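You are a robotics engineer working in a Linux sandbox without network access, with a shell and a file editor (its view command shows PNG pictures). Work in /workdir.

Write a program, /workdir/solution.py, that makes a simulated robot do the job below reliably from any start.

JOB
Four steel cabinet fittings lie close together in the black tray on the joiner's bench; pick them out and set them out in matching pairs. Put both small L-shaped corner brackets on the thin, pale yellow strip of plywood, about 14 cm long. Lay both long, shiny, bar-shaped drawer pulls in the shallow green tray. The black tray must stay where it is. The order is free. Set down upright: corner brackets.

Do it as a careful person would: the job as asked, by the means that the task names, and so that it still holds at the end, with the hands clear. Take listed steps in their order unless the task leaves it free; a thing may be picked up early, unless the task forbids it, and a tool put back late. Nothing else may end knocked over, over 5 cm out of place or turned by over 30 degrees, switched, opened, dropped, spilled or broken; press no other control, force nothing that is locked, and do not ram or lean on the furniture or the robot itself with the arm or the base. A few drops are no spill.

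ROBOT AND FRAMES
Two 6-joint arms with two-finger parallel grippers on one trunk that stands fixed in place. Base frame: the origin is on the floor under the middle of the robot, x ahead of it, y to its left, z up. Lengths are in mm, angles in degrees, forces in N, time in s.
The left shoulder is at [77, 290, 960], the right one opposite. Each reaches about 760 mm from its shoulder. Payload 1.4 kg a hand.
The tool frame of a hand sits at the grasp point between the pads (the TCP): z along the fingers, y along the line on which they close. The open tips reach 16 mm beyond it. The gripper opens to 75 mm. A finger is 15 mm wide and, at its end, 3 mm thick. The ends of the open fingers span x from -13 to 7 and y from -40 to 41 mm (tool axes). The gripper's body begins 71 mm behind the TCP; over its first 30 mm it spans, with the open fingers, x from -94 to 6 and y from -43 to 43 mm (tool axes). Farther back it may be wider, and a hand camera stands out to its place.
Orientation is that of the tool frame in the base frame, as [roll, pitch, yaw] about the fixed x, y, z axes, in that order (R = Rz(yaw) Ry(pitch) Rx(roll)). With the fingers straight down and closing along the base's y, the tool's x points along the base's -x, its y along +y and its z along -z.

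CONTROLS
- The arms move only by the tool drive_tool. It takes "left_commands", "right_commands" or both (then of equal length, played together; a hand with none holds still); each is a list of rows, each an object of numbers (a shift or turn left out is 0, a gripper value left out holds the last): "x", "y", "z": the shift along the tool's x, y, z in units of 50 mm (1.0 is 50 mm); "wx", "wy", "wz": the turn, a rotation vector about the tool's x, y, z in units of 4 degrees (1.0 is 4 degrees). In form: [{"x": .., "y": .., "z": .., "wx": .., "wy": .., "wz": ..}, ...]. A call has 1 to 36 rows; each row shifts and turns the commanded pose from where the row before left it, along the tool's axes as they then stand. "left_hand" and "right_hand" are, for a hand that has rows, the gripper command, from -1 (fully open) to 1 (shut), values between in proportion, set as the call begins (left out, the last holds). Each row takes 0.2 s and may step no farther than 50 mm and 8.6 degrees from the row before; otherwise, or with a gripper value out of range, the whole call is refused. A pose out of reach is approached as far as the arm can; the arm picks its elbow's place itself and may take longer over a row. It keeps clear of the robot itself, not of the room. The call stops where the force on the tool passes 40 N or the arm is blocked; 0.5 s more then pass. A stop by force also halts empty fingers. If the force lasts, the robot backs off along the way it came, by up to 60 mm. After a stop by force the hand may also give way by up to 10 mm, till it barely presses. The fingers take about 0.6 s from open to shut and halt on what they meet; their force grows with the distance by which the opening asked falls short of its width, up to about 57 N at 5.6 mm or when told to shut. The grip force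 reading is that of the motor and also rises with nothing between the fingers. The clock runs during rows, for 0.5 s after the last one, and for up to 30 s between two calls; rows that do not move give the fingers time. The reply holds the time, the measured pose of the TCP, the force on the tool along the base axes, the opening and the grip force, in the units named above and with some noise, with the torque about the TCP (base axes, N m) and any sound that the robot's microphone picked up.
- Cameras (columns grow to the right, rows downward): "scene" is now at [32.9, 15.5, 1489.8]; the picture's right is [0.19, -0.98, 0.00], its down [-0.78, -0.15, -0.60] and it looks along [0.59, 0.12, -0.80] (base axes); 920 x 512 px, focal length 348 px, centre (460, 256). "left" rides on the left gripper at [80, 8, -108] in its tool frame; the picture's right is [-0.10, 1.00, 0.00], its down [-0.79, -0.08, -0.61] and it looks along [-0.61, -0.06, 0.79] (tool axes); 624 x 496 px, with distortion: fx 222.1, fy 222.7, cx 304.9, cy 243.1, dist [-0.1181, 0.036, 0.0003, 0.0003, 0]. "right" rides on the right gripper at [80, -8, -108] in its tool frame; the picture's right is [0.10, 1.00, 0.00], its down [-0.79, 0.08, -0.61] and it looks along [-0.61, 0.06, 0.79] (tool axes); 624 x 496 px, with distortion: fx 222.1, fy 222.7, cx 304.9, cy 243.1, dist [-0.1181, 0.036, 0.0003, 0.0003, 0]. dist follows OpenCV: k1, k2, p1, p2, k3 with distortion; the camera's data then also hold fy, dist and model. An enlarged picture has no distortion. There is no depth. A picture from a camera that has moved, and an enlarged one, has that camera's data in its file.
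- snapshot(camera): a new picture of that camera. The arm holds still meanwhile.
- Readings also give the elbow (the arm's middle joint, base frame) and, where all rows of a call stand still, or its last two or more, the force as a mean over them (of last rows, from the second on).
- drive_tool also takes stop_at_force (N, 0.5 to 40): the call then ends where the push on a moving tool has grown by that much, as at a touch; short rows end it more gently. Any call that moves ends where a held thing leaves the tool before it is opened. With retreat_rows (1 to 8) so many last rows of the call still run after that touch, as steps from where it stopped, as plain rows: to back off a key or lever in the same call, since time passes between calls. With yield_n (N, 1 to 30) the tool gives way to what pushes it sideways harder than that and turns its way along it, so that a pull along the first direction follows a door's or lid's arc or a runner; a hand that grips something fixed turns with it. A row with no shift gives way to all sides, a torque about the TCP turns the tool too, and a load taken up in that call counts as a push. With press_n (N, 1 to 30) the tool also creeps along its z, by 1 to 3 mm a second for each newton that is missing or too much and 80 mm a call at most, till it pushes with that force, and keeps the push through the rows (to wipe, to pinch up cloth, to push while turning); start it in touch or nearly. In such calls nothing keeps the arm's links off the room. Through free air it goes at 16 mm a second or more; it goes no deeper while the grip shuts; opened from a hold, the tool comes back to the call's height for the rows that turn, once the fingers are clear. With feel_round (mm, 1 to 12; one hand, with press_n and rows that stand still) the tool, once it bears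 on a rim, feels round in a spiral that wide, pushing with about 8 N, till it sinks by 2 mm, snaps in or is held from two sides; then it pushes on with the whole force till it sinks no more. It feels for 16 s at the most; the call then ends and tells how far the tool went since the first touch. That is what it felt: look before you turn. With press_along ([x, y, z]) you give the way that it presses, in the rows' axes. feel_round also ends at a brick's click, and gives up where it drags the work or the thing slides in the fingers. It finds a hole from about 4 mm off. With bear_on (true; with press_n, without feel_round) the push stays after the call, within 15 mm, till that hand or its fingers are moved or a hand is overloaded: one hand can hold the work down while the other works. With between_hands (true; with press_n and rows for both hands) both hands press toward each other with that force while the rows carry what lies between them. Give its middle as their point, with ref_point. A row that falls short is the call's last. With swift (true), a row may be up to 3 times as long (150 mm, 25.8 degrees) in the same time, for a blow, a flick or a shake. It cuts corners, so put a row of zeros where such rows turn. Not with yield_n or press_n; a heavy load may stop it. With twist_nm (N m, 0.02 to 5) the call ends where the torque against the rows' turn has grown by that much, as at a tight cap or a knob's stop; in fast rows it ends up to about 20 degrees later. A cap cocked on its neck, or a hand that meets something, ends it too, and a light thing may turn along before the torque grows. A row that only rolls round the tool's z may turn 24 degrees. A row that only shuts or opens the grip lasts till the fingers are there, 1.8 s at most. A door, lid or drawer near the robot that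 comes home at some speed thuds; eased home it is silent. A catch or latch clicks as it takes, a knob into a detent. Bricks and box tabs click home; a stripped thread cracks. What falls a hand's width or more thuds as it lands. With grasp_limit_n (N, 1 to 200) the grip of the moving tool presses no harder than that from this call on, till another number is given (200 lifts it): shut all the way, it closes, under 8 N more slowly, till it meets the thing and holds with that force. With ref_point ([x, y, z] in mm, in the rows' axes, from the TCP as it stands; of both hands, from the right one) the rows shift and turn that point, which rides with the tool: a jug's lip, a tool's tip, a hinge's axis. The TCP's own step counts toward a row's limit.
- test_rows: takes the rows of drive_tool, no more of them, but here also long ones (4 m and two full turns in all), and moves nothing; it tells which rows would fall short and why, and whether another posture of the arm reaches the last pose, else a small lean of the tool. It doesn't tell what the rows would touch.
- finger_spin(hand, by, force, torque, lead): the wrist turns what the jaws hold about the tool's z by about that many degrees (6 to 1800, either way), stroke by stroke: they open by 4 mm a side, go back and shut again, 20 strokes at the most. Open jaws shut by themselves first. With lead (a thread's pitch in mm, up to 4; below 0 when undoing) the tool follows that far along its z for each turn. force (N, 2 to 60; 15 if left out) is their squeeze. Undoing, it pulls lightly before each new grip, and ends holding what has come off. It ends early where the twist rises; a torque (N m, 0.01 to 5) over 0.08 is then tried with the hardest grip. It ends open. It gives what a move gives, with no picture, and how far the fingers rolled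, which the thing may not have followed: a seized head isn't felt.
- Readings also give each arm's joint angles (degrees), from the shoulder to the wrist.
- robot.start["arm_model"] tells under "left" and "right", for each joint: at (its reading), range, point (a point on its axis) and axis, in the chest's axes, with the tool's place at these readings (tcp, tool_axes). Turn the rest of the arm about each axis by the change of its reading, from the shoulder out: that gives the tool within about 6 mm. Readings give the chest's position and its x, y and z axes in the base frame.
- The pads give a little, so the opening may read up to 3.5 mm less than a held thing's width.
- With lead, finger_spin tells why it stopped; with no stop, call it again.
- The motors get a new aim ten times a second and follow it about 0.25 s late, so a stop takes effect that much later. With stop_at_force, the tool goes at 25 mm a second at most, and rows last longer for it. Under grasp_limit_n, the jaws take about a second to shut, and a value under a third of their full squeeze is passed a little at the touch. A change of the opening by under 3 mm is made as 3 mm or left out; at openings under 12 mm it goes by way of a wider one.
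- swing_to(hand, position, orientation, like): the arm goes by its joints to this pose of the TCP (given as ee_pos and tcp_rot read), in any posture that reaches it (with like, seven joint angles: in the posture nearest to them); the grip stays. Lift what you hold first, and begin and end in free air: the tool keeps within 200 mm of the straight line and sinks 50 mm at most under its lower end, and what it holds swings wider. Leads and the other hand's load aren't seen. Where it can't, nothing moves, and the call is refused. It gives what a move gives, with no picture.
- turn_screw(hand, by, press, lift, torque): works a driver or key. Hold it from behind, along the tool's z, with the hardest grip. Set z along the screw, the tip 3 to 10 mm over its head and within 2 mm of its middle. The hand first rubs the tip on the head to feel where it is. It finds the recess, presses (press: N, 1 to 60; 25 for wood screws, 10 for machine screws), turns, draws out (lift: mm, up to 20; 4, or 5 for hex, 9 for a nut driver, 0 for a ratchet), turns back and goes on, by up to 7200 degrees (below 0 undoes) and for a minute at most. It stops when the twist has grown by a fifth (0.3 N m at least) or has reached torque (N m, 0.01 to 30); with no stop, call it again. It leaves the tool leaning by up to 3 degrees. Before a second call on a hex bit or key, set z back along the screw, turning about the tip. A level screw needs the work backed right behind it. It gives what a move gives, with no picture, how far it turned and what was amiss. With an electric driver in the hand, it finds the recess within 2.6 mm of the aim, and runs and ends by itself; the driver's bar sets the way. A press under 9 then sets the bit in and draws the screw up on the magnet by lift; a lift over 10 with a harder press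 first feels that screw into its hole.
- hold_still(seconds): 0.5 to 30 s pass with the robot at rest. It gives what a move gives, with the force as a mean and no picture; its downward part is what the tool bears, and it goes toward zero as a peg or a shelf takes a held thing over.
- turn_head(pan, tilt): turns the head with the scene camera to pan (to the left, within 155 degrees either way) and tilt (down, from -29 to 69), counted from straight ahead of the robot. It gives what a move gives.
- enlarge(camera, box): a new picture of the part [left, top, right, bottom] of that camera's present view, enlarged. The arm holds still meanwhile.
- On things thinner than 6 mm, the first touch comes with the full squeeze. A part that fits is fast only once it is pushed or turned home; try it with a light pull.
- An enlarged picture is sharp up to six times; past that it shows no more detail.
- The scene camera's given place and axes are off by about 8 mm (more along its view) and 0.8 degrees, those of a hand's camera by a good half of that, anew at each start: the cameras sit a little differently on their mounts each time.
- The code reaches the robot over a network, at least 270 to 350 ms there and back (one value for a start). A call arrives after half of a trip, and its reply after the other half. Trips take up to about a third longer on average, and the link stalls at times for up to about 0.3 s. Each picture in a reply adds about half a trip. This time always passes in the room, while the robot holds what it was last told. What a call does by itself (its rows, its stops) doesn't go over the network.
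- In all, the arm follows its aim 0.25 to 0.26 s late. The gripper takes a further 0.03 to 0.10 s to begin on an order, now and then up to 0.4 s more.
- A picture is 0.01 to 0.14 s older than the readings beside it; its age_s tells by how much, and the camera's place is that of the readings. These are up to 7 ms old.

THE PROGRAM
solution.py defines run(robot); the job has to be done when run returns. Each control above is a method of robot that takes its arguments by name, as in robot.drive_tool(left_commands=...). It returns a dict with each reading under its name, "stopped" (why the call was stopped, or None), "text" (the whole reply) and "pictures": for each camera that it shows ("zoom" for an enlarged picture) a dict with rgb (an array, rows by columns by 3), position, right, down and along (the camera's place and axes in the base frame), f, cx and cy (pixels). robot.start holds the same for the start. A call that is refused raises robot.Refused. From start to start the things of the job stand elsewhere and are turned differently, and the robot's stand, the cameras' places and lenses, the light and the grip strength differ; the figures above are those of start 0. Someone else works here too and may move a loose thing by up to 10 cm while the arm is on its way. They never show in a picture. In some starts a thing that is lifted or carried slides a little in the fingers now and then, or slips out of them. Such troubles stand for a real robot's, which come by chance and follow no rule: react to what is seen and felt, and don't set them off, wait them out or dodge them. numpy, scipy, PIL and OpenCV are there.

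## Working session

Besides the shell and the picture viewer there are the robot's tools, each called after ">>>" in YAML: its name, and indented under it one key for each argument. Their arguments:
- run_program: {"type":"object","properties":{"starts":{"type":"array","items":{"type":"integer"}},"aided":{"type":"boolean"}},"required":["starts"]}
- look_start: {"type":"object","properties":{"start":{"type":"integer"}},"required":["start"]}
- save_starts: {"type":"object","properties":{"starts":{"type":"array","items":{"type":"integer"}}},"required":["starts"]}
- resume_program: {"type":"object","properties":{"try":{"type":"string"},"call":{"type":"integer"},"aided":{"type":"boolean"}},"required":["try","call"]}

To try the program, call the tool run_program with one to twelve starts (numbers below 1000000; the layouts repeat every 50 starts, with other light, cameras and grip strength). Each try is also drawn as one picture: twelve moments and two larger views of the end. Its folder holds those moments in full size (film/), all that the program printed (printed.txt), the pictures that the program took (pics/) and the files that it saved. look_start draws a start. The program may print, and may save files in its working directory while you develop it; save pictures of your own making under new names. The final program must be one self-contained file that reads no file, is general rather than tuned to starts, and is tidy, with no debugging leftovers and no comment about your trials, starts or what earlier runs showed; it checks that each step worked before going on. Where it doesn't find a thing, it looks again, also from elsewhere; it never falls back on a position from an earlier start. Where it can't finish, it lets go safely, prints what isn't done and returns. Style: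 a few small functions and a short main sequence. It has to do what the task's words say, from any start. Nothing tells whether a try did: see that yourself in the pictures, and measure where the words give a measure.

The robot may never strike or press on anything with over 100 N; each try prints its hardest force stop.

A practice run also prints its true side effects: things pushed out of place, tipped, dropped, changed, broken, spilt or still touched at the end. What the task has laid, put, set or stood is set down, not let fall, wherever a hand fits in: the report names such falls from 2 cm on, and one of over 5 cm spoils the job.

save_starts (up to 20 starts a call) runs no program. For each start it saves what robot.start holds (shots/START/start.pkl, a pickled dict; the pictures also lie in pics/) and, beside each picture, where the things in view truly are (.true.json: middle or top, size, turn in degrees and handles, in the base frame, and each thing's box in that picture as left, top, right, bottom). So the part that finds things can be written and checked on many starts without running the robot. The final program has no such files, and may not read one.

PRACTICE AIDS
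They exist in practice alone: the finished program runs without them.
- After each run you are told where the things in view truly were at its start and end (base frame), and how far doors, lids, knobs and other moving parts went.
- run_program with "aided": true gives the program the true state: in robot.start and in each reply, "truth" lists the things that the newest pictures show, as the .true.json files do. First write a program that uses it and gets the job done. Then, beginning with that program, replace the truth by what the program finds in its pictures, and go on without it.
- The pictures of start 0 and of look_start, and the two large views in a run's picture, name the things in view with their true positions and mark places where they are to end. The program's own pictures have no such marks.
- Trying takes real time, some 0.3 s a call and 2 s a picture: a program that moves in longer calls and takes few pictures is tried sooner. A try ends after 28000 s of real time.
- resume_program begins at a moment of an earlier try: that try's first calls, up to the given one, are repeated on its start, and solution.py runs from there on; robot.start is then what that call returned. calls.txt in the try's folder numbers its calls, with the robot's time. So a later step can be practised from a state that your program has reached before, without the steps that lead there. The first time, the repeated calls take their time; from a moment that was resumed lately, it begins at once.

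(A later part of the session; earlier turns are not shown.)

>>> run_program:
  starts: [691132,116848,809342,381588,361535,62814,195212,501373,969887,835660,152647,886357]
  aided: false

```text
start 691132: the program ran to its end; ended at 359 s after 178 calls; force stops 0; side effects: none; picture: runs/026_start691132/film.png
truly, at the start (base frame, mm): corner bracket middle [496.0, -43.0, 824.0], turned 0.0 degrees; plywood shim middle [440.0, -206.0, 804.0], turned 121.0 degrees; corner bracket middle [556.0, -43.0, 824.0], turned 0.0 degrees; steel drawer pull middle [530.0, -10.0, 809.0], turned 0.0 degrees; kit tray top [540.0, 120.0, 804.0], turned 0.0 degrees; steel drawer pull middle [535.0, 24.0, 809.0], turned 0.0 degrees; kit tray middle [540.0, 120.0, 815.0], turned 0.0 degrees; screw tray middle [540.0, -10.0, 822.0], turned 0.0 degrees; ash caul middle [610.0, 250.0, 817.0], turned -5.0 degrees
truly, at the end (base frame, mm): corner bracket middle [422.0, -179.0, 828.0], turned -60.0 degrees; plywood shim middle [440.0, -206.0, 804.0], turned 121.0 degrees; corner bracket middle [461.0, -235.0, 828.0], turned -59.0 degrees; steel drawer pull middle [542.0, 103.0, 809.0], turned 0.0 degrees; kit tray top [540.0, 120.0, 804.0], turned 0.0 degrees; steel drawer pull middle [542.0, 148.0, 809.0], turned 0.0 degrees; ash caul middle [610.0, 250.0, 817.0], turned -5.0 degrees; kit tray middle [540.0, 120.0, 815.0], turned 0.0 degrees; bed slat middle [694.0, 420.0, 848.0], turned -4.0 degrees; mitred rail middle [654.0, -613.0, 822.0], turned 33.0 degrees; bed slat middle [705.0, 370.0, 820.0], turned -4.0 degrees

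start 116848: the program ran to its end; ended at 437 s after 210 calls; force stops 0; side effects: none; picture: runs/026_start116848/film.png
truly, at the start (base frame, mm): corner bracket middle [496.0, 7.0, 824.0], turned 0.0 degrees; plywood shim middle [492.0, -128.0, 804.0], turned 116.0 degrees; corner bracket middle [556.0, 7.0, 824.0], turned 0.0 degrees; steel drawer pull middle [530.0, 40.0, 809.0], turned 0.0 degrees; kit tray top [549.0, 169.0, 804.0], turned 2.0 degrees; steel drawer pull middle [535.0, 74.0, 809.0], turned 0.0 degrees; kit tray middle [549.0, 169.0, 815.0], turned 2.0 degrees; screw tray middle [540.0, 40.0, 822.0], turned 0.0 degrees; ash caul middle [610.0, 300.0, 817.0], turned -5.0 degrees
truly, at the end (base frame, mm): corner bracket middle [477.0, -97.0, 828.0], turned -65.0 degrees; plywood shim middle [492.0, -128.0, 804.0], turned 116.0 degrees; corner bracket middle [510.0, -154.0, 828.0], turned -64.0 degrees; steel drawer pull middle [551.0, 153.0, 809.0], turned 2.0 degrees; kit tray top [549.0, 169.0, 804.0], turned 2.0 degrees; steel drawer pull middle [549.0, 197.0, 809.0], turned 2.0 degrees; ash caul middle [610.0, 300.0, 817.0], turned -5.0 degrees; kit tray middle [549.0, 169.0, 815.0], turned 2.0 degrees; bed slat middle [694.0, 470.0, 848.0], turned -4.0 degrees; mitred rail middle [654.0, -563.0, 822.0], turned 33.0 degrees; bed slat middle [705.0, 420.0, 820.0], turned -4.0 degrees
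Setback: the pull has slipped out.

start 809342: the program ran to its end; ended at 425 s after 213 calls; force stops 0; side effects: none; picture: runs/026_start809342/film.png
truly, at the start (base frame, mm): corner bracket middle [496.0, -43.0, 824.0], turned 0.0 degrees; plywood shim middle [554.0, -157.0, 804.0], turned 116.0 degrees; corner bracket middle [556.0, -43.0, 824.0], turned 0.0 degrees; steel drawer pull middle [530.0, -10.0, 809.0], turned 0.0 degrees; kit tray top [540.0, 120.0, 804.0], turned 0.0 degrees; steel drawer pull middle [535.0, 24.0, 809.0], turned 0.0 degrees; kit tray middle [540.0, 120.0, 815.0], turned 0.0 degrees; screw tray middle [540.0, -10.0, 822.0], turned 0.0 degrees; ash caul middle [610.0, 250.0, 817.0], turned -5.0 degrees
truly, at the end (base frame, mm): corner bracket middle [570.0, -187.0, 828.0], turned -64.0 degrees; plywood shim middle [554.0, -157.0, 804.0], turned 116.0 degrees; corner bracket middle [538.0, -130.0, 828.0], turned -64.0 degrees; steel drawer pull middle [540.0, 103.0, 809.0], turned -1.0 degrees; kit tray top [540.0, 120.0, 804.0], turned 0.0 degrees; steel drawer pull middle [543.0, 148.0, 809.0], turned 0.0 degrees; ash caul middle [610.0, 250.0, 817.0], turned -5.0 degrees; kit tray middle [540.0, 120.0, 815.0], turned 0.0 degrees; bed slat middle [694.0, 420.0, 848.0], turned -4.0 degrees; bed slat middle [705.0, 370.0, 820.0], turned -4.0 degrees; bed slat middle [707.0, 438.0, 820.0], turned -4.0 degrees; bed slat middle [720.0, 470.0, 864.0], turned -4.0 degrees
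Setback: the pull has slipped out.

start 381588: the program ran to its end; ended at 372 s after 179 calls; force stops 0; side effects: none; picture: runs/026_start381588/film.png
truly, at the start (base frame, mm): corner bracket middle [496.0, -43.0, 824.0], turned 0.0 degrees; plywood shim middle [395.0, -108.0, 804.0], turned 105.0 degrees; corner bracket middle [556.0, -43.0, 824.0], turned 0.0 degrees; steel drawer pull middle [530.0, -10.0, 809.0], turned 0.0 degrees; kit tray top [495.0, 132.0, 804.0], turned 177.0 degrees; steel drawer pull middle [535.0, 24.0, 809.0], turned 0.0 degrees; kit tray middle [495.0, 132.0, 815.0], turned 177.0 degrees; screw tray middle [540.0, -10.0, 822.0], turned 0.0 degrees; ash caul middle [610.0, 250.0, 817.0], turned -5.0 degrees
truly, at the end (base frame, mm): corner bracket middle [405.0, -141.0, 828.0], turned -74.0 degrees; plywood shim middle [395.0, -108.0, 804.0], turned 105.0 degrees; corner bracket middle [387.0, -76.0, 828.0], turned -74.0 degrees; steel drawer pull middle [496.0, 159.0, 809.0], turned -3.0 degrees; kit tray top [495.0, 132.0, 804.0], turned 177.0 degrees; steel drawer pull middle [493.0, 116.0, 809.0], turned -3.0 degrees; kit tray middle [495.0, 132.0, 815.0], turned 177.0 degrees; ash caul middle [610.0, 250.0, 817.0], turned -5.0 degrees; bed slat middle [694.0, 420.0, 848.0], turned -4.0 degrees; mitred rail middle [654.0, -613.0, 822.0], turned 33.0 degrees; bed slat middle [705.0, 370.0, 820.0], turned -4.0 degrees; bed slat middle [707.0, 438.0, 820.0], turned -4.0 degrees; bed slat middle [720.0, 470.0, 864.0], turned -4.0 degrees

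start 361535: the program ran to its end; ended at 357 s after 178 calls; force stops 0; side effects: none; picture: runs/026_start361535/film.png
truly, at the start (base frame, mm): corner bracket middle [446.0, 7.0, 824.0], turned 0.0 degrees; plywood shim middle [494.0, -181.0, 804.0], turned -63.0 degrees; corner bracket middle [506.0, 7.0, 824.0], turned 0.0 degrees; steel drawer pull middle [480.0, 40.0, 809.0], turned 0.0 degrees; kit tray top [490.0, 170.0, 804.0], turned 0.0 degrees; steel drawer pull middle [485.0, 74.0, 809.0], turned 0.0 degrees; kit tray middle [490.0, 170.0, 815.0], turned 0.0 degrees; screw tray middle [490.0, 40.0, 822.0], turned 0.0 degrees; ash caul middle [560.0, 300.0, 817.0], turned -5.0 degrees
truly, at the end (base frame, mm): corner bracket middle [506.0, -212.0, 828.0], turned -63.0 degrees; plywood shim middle [494.0, -181.0, 804.0], turned -63.0 degrees; corner bracket middle [483.0, -149.0, 828.0], turned -63.0 degrees; steel drawer pull middle [491.0, 198.0, 809.0], turned 0.0 degrees; kit tray top [490.0, 170.0, 804.0], turned 0.0 degrees; steel drawer pull middle [490.0, 153.0, 809.0], turned 0.0 degrees; ash caul middle [560.0, 300.0, 817.0], turned -5.0 degrees; kit tray middle [490.0, 170.0, 815.0], turned 0.0 degrees; mitred rail middle [604.0, -563.0, 822.0], turned 33.0 degrees; bed slat middle [644.0, 470.0, 848.0], turned -4.0 degrees; bed slat middle [655.0, 420.0, 820.0], turned -4.0 degrees; bed slat middle [657.0, 488.0, 820.0], turned -4.0 degrees; bed slat middle [670.0, 520.0, 864.0], turned -4.0 degrees; bed slat middle [654.0, 588.0, 864.0], turned -4.0 degrees; bed slat middle [644.0, 606.0, 848.0], turned -4.0 degrees; screw tray middle [490.0, 41.0, 822.0], turned 0.0 degrees

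start 62814: the program ran to its end; ended at 362 s after 179 calls; force stops 0; side effects: none; picture: runs/026_start62814/film.png
truly, at the start (base frame, mm): corner bracket middle [496.0, 7.0, 824.0], turned 0.0 degrees; plywood shim middle [522.0, -144.0, 804.0], turned -17.0 degrees; corner bracket middle [556.0, 7.0, 824.0], turned 0.0 degrees; steel drawer pull middle [530.0, 40.0, 809.0], turned 0.0 degrees; kit tray top [540.0, 170.0, 804.0], turned 0.0 degrees; steel drawer pull middle [535.0, 74.0, 809.0], turned 0.0 degrees; kit tray middle [540.0, 170.0, 815.0], turned 0.0 degrees; screw tray middle [540.0, 40.0, 822.0], turned 0.0 degrees; ash caul middle [610.0, 300.0, 817.0], turned -5.0 degrees
truly, at the end (base frame, mm): corner bracket middle [492.0, -136.0, 828.0], turned -17.0 degrees; plywood shim middle [523.0, -144.0, 804.0], turned -16.0 degrees; corner bracket middle [560.0, -153.0, 828.0], turned -15.0 degrees; steel drawer pull middle [540.0, 155.0, 809.0], turned 1.0 degrees; kit tray top [540.0, 170.0, 804.0], turned 0.0 degrees; steel drawer pull middle [541.0, 198.0, 809.0], turned 0.0 degrees; ash caul middle [610.0, 300.0, 817.0], turned -5.0 degrees; kit tray middle [540.0, 170.0, 815.0], turned 0.0 degrees; mitred rail middle [654.0, -563.0, 822.0], turned 33.0 degrees; bed slat middle [694.0, 470.0, 848.0], turned -4.0 degrees; bed slat middle [705.0, 420.0, 820.0], turned -4.0 degrees

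start 195212: the program ran to its end; ended at 377 s after 184 calls; force stops 0; side effects: none; picture: runs/026_start195212/film.png
truly, at the start (base frame, mm): corner bracket middle [446.0, 7.0, 824.0], turned 0.0 degrees; plywood shim middle [499.0, -106.0, 804.0], turned -84.0 degrees; corner bracket middle [506.0, 7.0, 824.0], turned 0.0 degrees; steel drawer pull middle [480.0, 40.0, 809.0], turned 0.0 degrees; kit tray top [490.0, 170.0, 804.0], turned 0.0 degrees; steel drawer pull middle [485.0, 74.0, 809.0], turned 0.0 degrees; kit tray middle [490.0, 170.0, 815.0], turned 0.0 degrees; screw tray middle [490.0, 40.0, 822.0], turned 0.0 degrees; ash caul middle [560.0, 300.0, 817.0], turned -5.0 degrees
truly, at the end (base frame, mm): corner bracket middle [494.0, -76.0, 828.0], turned -84.0 degrees; plywood shim middle [499.0, -106.0, 804.0], turned -84.0 degrees; corner bracket middle [503.0, -140.0, 828.0], turned -84.0 degrees; steel drawer pull middle [490.0, 197.0, 809.0], turned 0.0 degrees; kit tray top [490.0, 170.0, 804.0], turned 0.0 degrees; steel drawer pull middle [491.0, 155.0, 809.0], turned 0.0 degrees; ash caul middle [560.0, 300.0, 817.0], turned -5.0 degrees; kit tray middle [490.0, 170.0, 815.0], turned 0.0 degrees; bed slat middle [644.0, 470.0, 848.0], turned -4.0 degrees; mitred rail middle [604.0, -563.0, 822.0], turned 33.0 degrees; bed slat middle [655.0, 420.0, 820.0], turned -4.0 degrees; bed slat middle [657.0, 488.0, 820.0], turned -4.0 degrees; bed slat middle [670.0, 520.0, 864.0], turned -4.0 degrees; bed slat middle [654.0, 588.0, 864.0], turned -4.0 degrees; bed slat middle [644.0, 606.0, 848.0], turned -4.0 degrees; screw tray middle [490.0, 43.0, 822.0], turned 0.0 degrees

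start 501373: the program ran to its end; ended at 380 s after 188 calls; force stops 0; side effects: none; picture: runs/026_start501373/film.png
truly, at the start (base frame, mm): corner bracket middle [496.0, 57.0, 824.0], turned 0.0 degrees; plywood shim middle [526.0, -104.0, 804.0], turned 95.0 degrees; corner bracket middle [556.0, 57.0, 824.0], turned 0.0 degrees; steel drawer pull middle [530.0, 90.0, 809.0], turned 0.0 degrees; kit tray top [540.0, 220.0, 804.0], turned 0.0 degrees; steel drawer pull middle [535.0, 124.0, 809.0], turned 0.0 degrees; kit tray middle [540.0, 220.0, 815.0], turned 0.0 degrees; screw tray middle [540.0, 90.0, 822.0], turned 0.0 degrees; ash caul middle [610.0, 350.0, 817.0], turned -5.0 degrees
truly, at the end (base frame, mm): corner bracket middle [529.0, -137.0, 828.0], turned -84.0 degrees; plywood shim middle [526.0, -104.0, 804.0], turned 95.0 degrees; corner bracket middle [524.0, -71.0, 828.0], turned 6.0 degrees; steel drawer pull middle [541.0, 205.0, 809.0], turned 1.0 degrees; kit tray top [540.0, 220.0, 804.0], turned 0.0 degrees; steel drawer pull middle [540.0, 246.0, 809.0], turned 1.0 degrees; kit tray middle [540.0, 220.0, 815.0], turned 0.0 degrees; ash caul middle [610.0, 350.0, 817.0], turned -5.0 degrees; mitred rail middle [654.0, -513.0, 822.0], turned 33.0 degrees; screw tray middle [540.0, 88.0, 822.0], turned 2.0 degrees; bed slat middle [694.0, 520.0, 848.0], turned -4.0 degrees

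start 969887: the program ran to its end; ended at 375 s after 181 calls; force stops 0; side effects: none; picture: runs/026_start969887/film.png
truly, at the start (base frame, mm): corner bracket middle [446.0, -43.0, 824.0], turned 0.0 degrees; plywood shim middle [340.0, -97.0, 804.0], turned 79.0 degrees; corner bracket middle [506.0, -43.0, 824.0], turned 0.0 degrees; steel drawer pull middle [480.0, -10.0, 809.0], turned 0.0 degrees; kit tray top [490.0, 120.0, 804.0], turned 0.0 degrees; steel drawer pull middle [485.0, 24.0, 809.0], turned 0.0 degrees; kit tray middle [490.0, 120.0, 815.0], turned 0.0 degrees; screw tray middle [490.0, -10.0, 822.0], turned 0.0 degrees; ash caul middle [560.0, 250.0, 817.0], turned -5.0 degrees
truly, at the end (base frame, mm): corner bracket middle [350.0, -66.0, 828.0], turned 79.0 degrees; plywood shim middle [340.0, -97.0, 804.0], turned 79.0 degrees; corner bracket middle [334.0, -130.0, 828.0], turned -101.0 degrees; steel drawer pull middle [491.0, 148.0, 809.0], turned 0.0 degrees; kit tray top [490.0, 120.0, 804.0], turned 0.0 degrees; steel drawer pull middle [491.0, 104.0, 809.0], turned 0.0 degrees; ash caul middle [560.0, 250.0, 817.0], turned -5.0 degrees; bed slat middle [644.0, 420.0, 848.0], turned -4.0 degrees; kit tray middle [490.0, 120.0, 815.0], turned 0.0 degrees; bed slat middle [655.0, 370.0, 820.0], turned -4.0 degrees; bed slat middle [670.0, 470.0, 864.0], turned -4.0 degrees; bed slat middle [657.0, 438.0, 820.0], turned -4.0 degrees; mitred rail middle [604.0, -613.0, 822.0], turned 33.0 degrees; bed slat middle [654.0, 538.0, 864.0], turned -4.0 degrees; bed slat middle [644.0, 556.0, 848.0], turned -4.0 degrees; bed slat middle [655.0, 588.0, 880.0], turned -4.0 degrees

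start 835660: the program ran to its end; ended at 356 s after 180 calls; force stops 0; side effects: none; picture: runs/026_start835660/film.png
truly, at the start (base frame, mm): corner bracket middle [446.0, 7.0, 824.0], turned 0.0 degrees; plywood shim middle [488.0, -165.0, 804.0], turned -22.0 degrees; corner bracket middle [506.0, 7.0, 824.0], turned 0.0 degrees; steel drawer pull middle [480.0, 40.0, 809.0], turned 0.0 degrees; kit tray top [545.0, 178.0, 804.0], turned -2.0 degrees; steel drawer pull middle [485.0, 74.0, 809.0], turned 0.0 degrees; screw tray middle [490.0, 40.0, 822.0], turned 0.0 degrees; kit tray middle [545.0, 178.0, 815.0], turned -2.0 degrees; ash caul middle [560.0, 300.0, 817.0], turned -5.0 degrees
truly, at the end (base frame, mm): corner bracket middle [527.0, -177.0, 828.0], turned -21.0 degrees; plywood shim middle [488.0, -165.0, 804.0], turned -22.0 degrees; corner bracket middle [459.0, -152.0, 828.0], turned -22.0 degrees; steel drawer pull middle [545.0, 204.0, 809.0], turned -2.0 degrees; kit tray top [545.0, 178.0, 804.0], turned -2.0 degrees; steel drawer pull middle [544.0, 163.0, 809.0], turned -2.0 degrees; ash caul middle [560.0, 300.0, 817.0], turned -5.0 degrees; bed slat middle [644.0, 470.0, 848.0], turned -4.0 degrees; kit tray middle [545.0, 178.0, 815.0], turned -2.0 degrees; mitred rail middle [604.0, -563.0, 822.0], turned 33.0 degrees; bed slat middle [655.0, 420.0, 820.0], turned -4.0 degrees; bed slat middle [657.0, 488.0, 820.0], turned -4.0 degrees; bed slat middle [670.0, 520.0, 864.0], turned -4.0 degrees; bed slat middle [654.0, 588.0, 864.0], turned -4.0 degrees; bed slat middle [644.0, 606.0, 848.0], turned -4.0 degrees; bed slat middle [655.0, 638.0, 880.0], turned -4.0 degrees

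start 152647: the program ran to its end; ended at 378 s after 186 calls; force stops 0; side effects: none; picture: runs/026_start152647/film.png
truly, at the start (base frame, mm): corner bracket middle [546.0, 57.0, 824.0], turned 0.0 degrees; plywood shim middle [487.0, -65.0, 804.0], turned 78.0 degrees; corner bracket middle [606.0, 57.0, 824.0], turned 0.0 degrees; steel drawer pull middle [580.0, 90.0, 809.0], turned 0.0 degrees; kit tray top [655.0, 226.0, 804.0], turned -177.0 degrees; steel drawer pull middle [585.0, 124.0, 809.0], turned 0.0 degrees; screw tray middle [590.0, 90.0, 822.0], turned 0.0 degrees; kit tray middle [655.0, 226.0, 815.0], turned -177.0 degrees
truly, at the end (base frame, mm): corner bracket middle [496.0, -33.0, 828.0], turned 78.0 degrees; plywood shim middle [487.0, -65.0, 804.0], turned 77.0 degrees; corner bracket middle [481.0, -97.0, 828.0], turned 78.0 degrees; steel drawer pull middle [653.0, 211.0, 809.0], turned 3.0 degrees; kit tray top [655.0, 226.0, 804.0], turned -177.0 degrees; steel drawer pull middle [652.0, 257.0, 809.0], turned 3.0 degrees; ash caul middle [660.0, 350.0, 817.0], turned -5.0 degrees; kit tray middle [655.0, 226.0, 815.0], turned -177.0 degrees

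start 886357: the program ran to its end; ended at 439 s after 219 calls; force stops 0; side effects: none; picture: runs/026_start886357/film.png
truly, at the start (base frame, mm): corner bracket middle [496.0, 7.0, 824.0], turned 0.0 degrees; plywood shim middle [546.0, -150.0, 804.0], turned -3.0 degrees; corner bracket middle [556.0, 7.0, 824.0], turned 0.0 degrees; steel drawer pull middle [530.0, 40.0, 809.0], turned 0.0 degrees; kit tray top [540.0, 170.0, 804.0], turned 0.0 degrees; steel drawer pull middle [535.0, 74.0, 809.0], turned 0.0 degrees; kit tray middle [540.0, 170.0, 815.0], turned 0.0 degrees; screw tray middle [540.0, 40.0, 822.0], turned 0.0 degrees; ash caul middle [610.0, 300.0, 817.0], turned -5.0 degrees
truly, at the end (base frame, mm): corner bracket middle [514.0, -151.0, 828.0], turned -4.0 degrees; plywood shim middle [546.0, -150.0, 804.0], turned -3.0 degrees; corner bracket middle [582.0, -153.0, 828.0], turned -94.0 degrees; steel drawer pull middle [542.0, 154.0, 809.0], turned 0.0 degrees; kit tray top [540.0, 170.0, 804.0], turned 0.0 degrees; steel drawer pull middle [540.0, 197.0, 809.0], turned 0.0 degrees; ash caul middle [610.0, 300.0, 817.0], turned -5.0 degrees; kit tray middle [540.0, 170.0, 815.0], turned 0.0 degrees; bed slat middle [694.0, 470.0, 848.0], turned -4.0 degrees; mitred rail middle [654.0, -563.0, 822.0], turned 33.0 degrees; bed slat middle [705.0, 420.0, 820.0], turned -4.0 degrees
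Setback: the pull has slipped out.
```

View /workdir/runs/026_start886357/film.png

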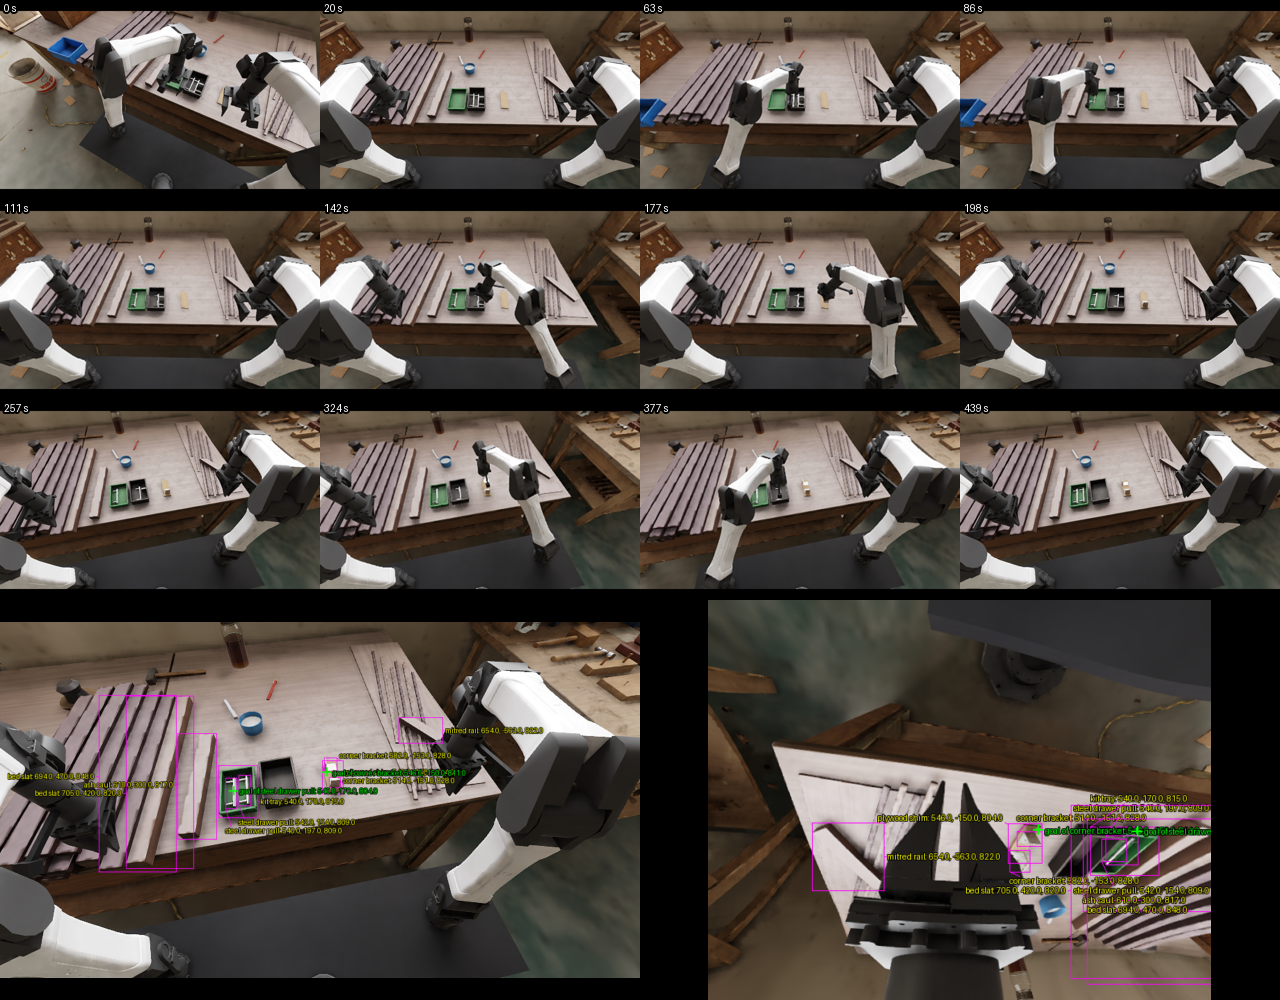

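View /workdir/runs/026_start809342/film.png

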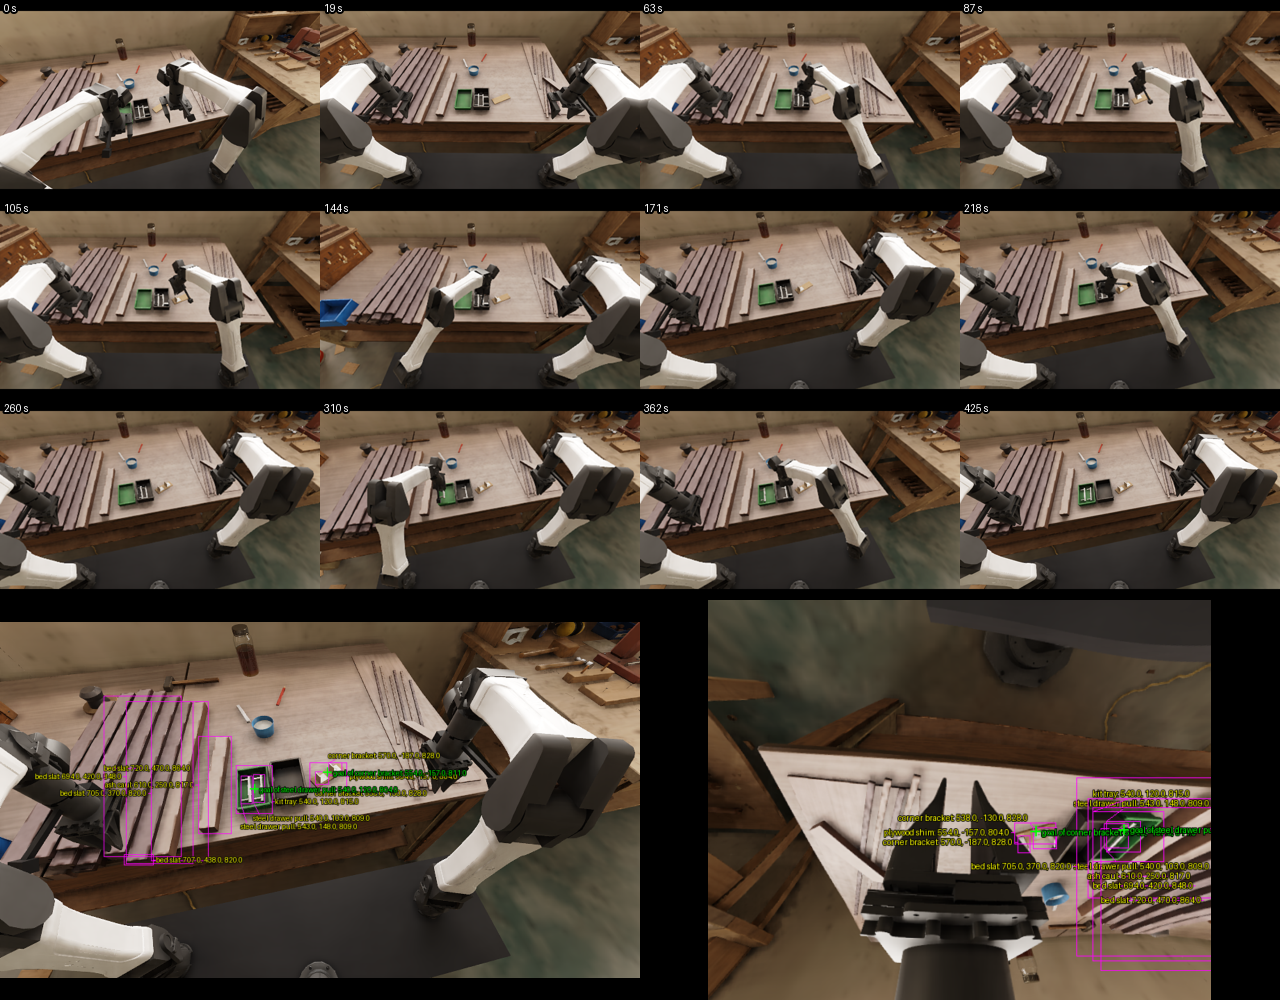

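```bash
cd /workdir && for d in runs/026_*; do echo "== $d"; cat $d/printed.txt | head -12; done; cmp solution.py final_v5.py && echo same
```

```text
== runs/026_start116848
Setback: the pull has slipped out.
== runs/026_start152647
== runs/026_start195212
== runs/026_start361535
== runs/026_start381588
== runs/026_start501373
== runs/026_start62814
== runs/026_start691132
== runs/026_start809342
Setback: the pull has slipped out.
== runs/026_start835660
== runs/026_start886357
Setback: the pull has slipped out.
== runs/026_start969887
same
```

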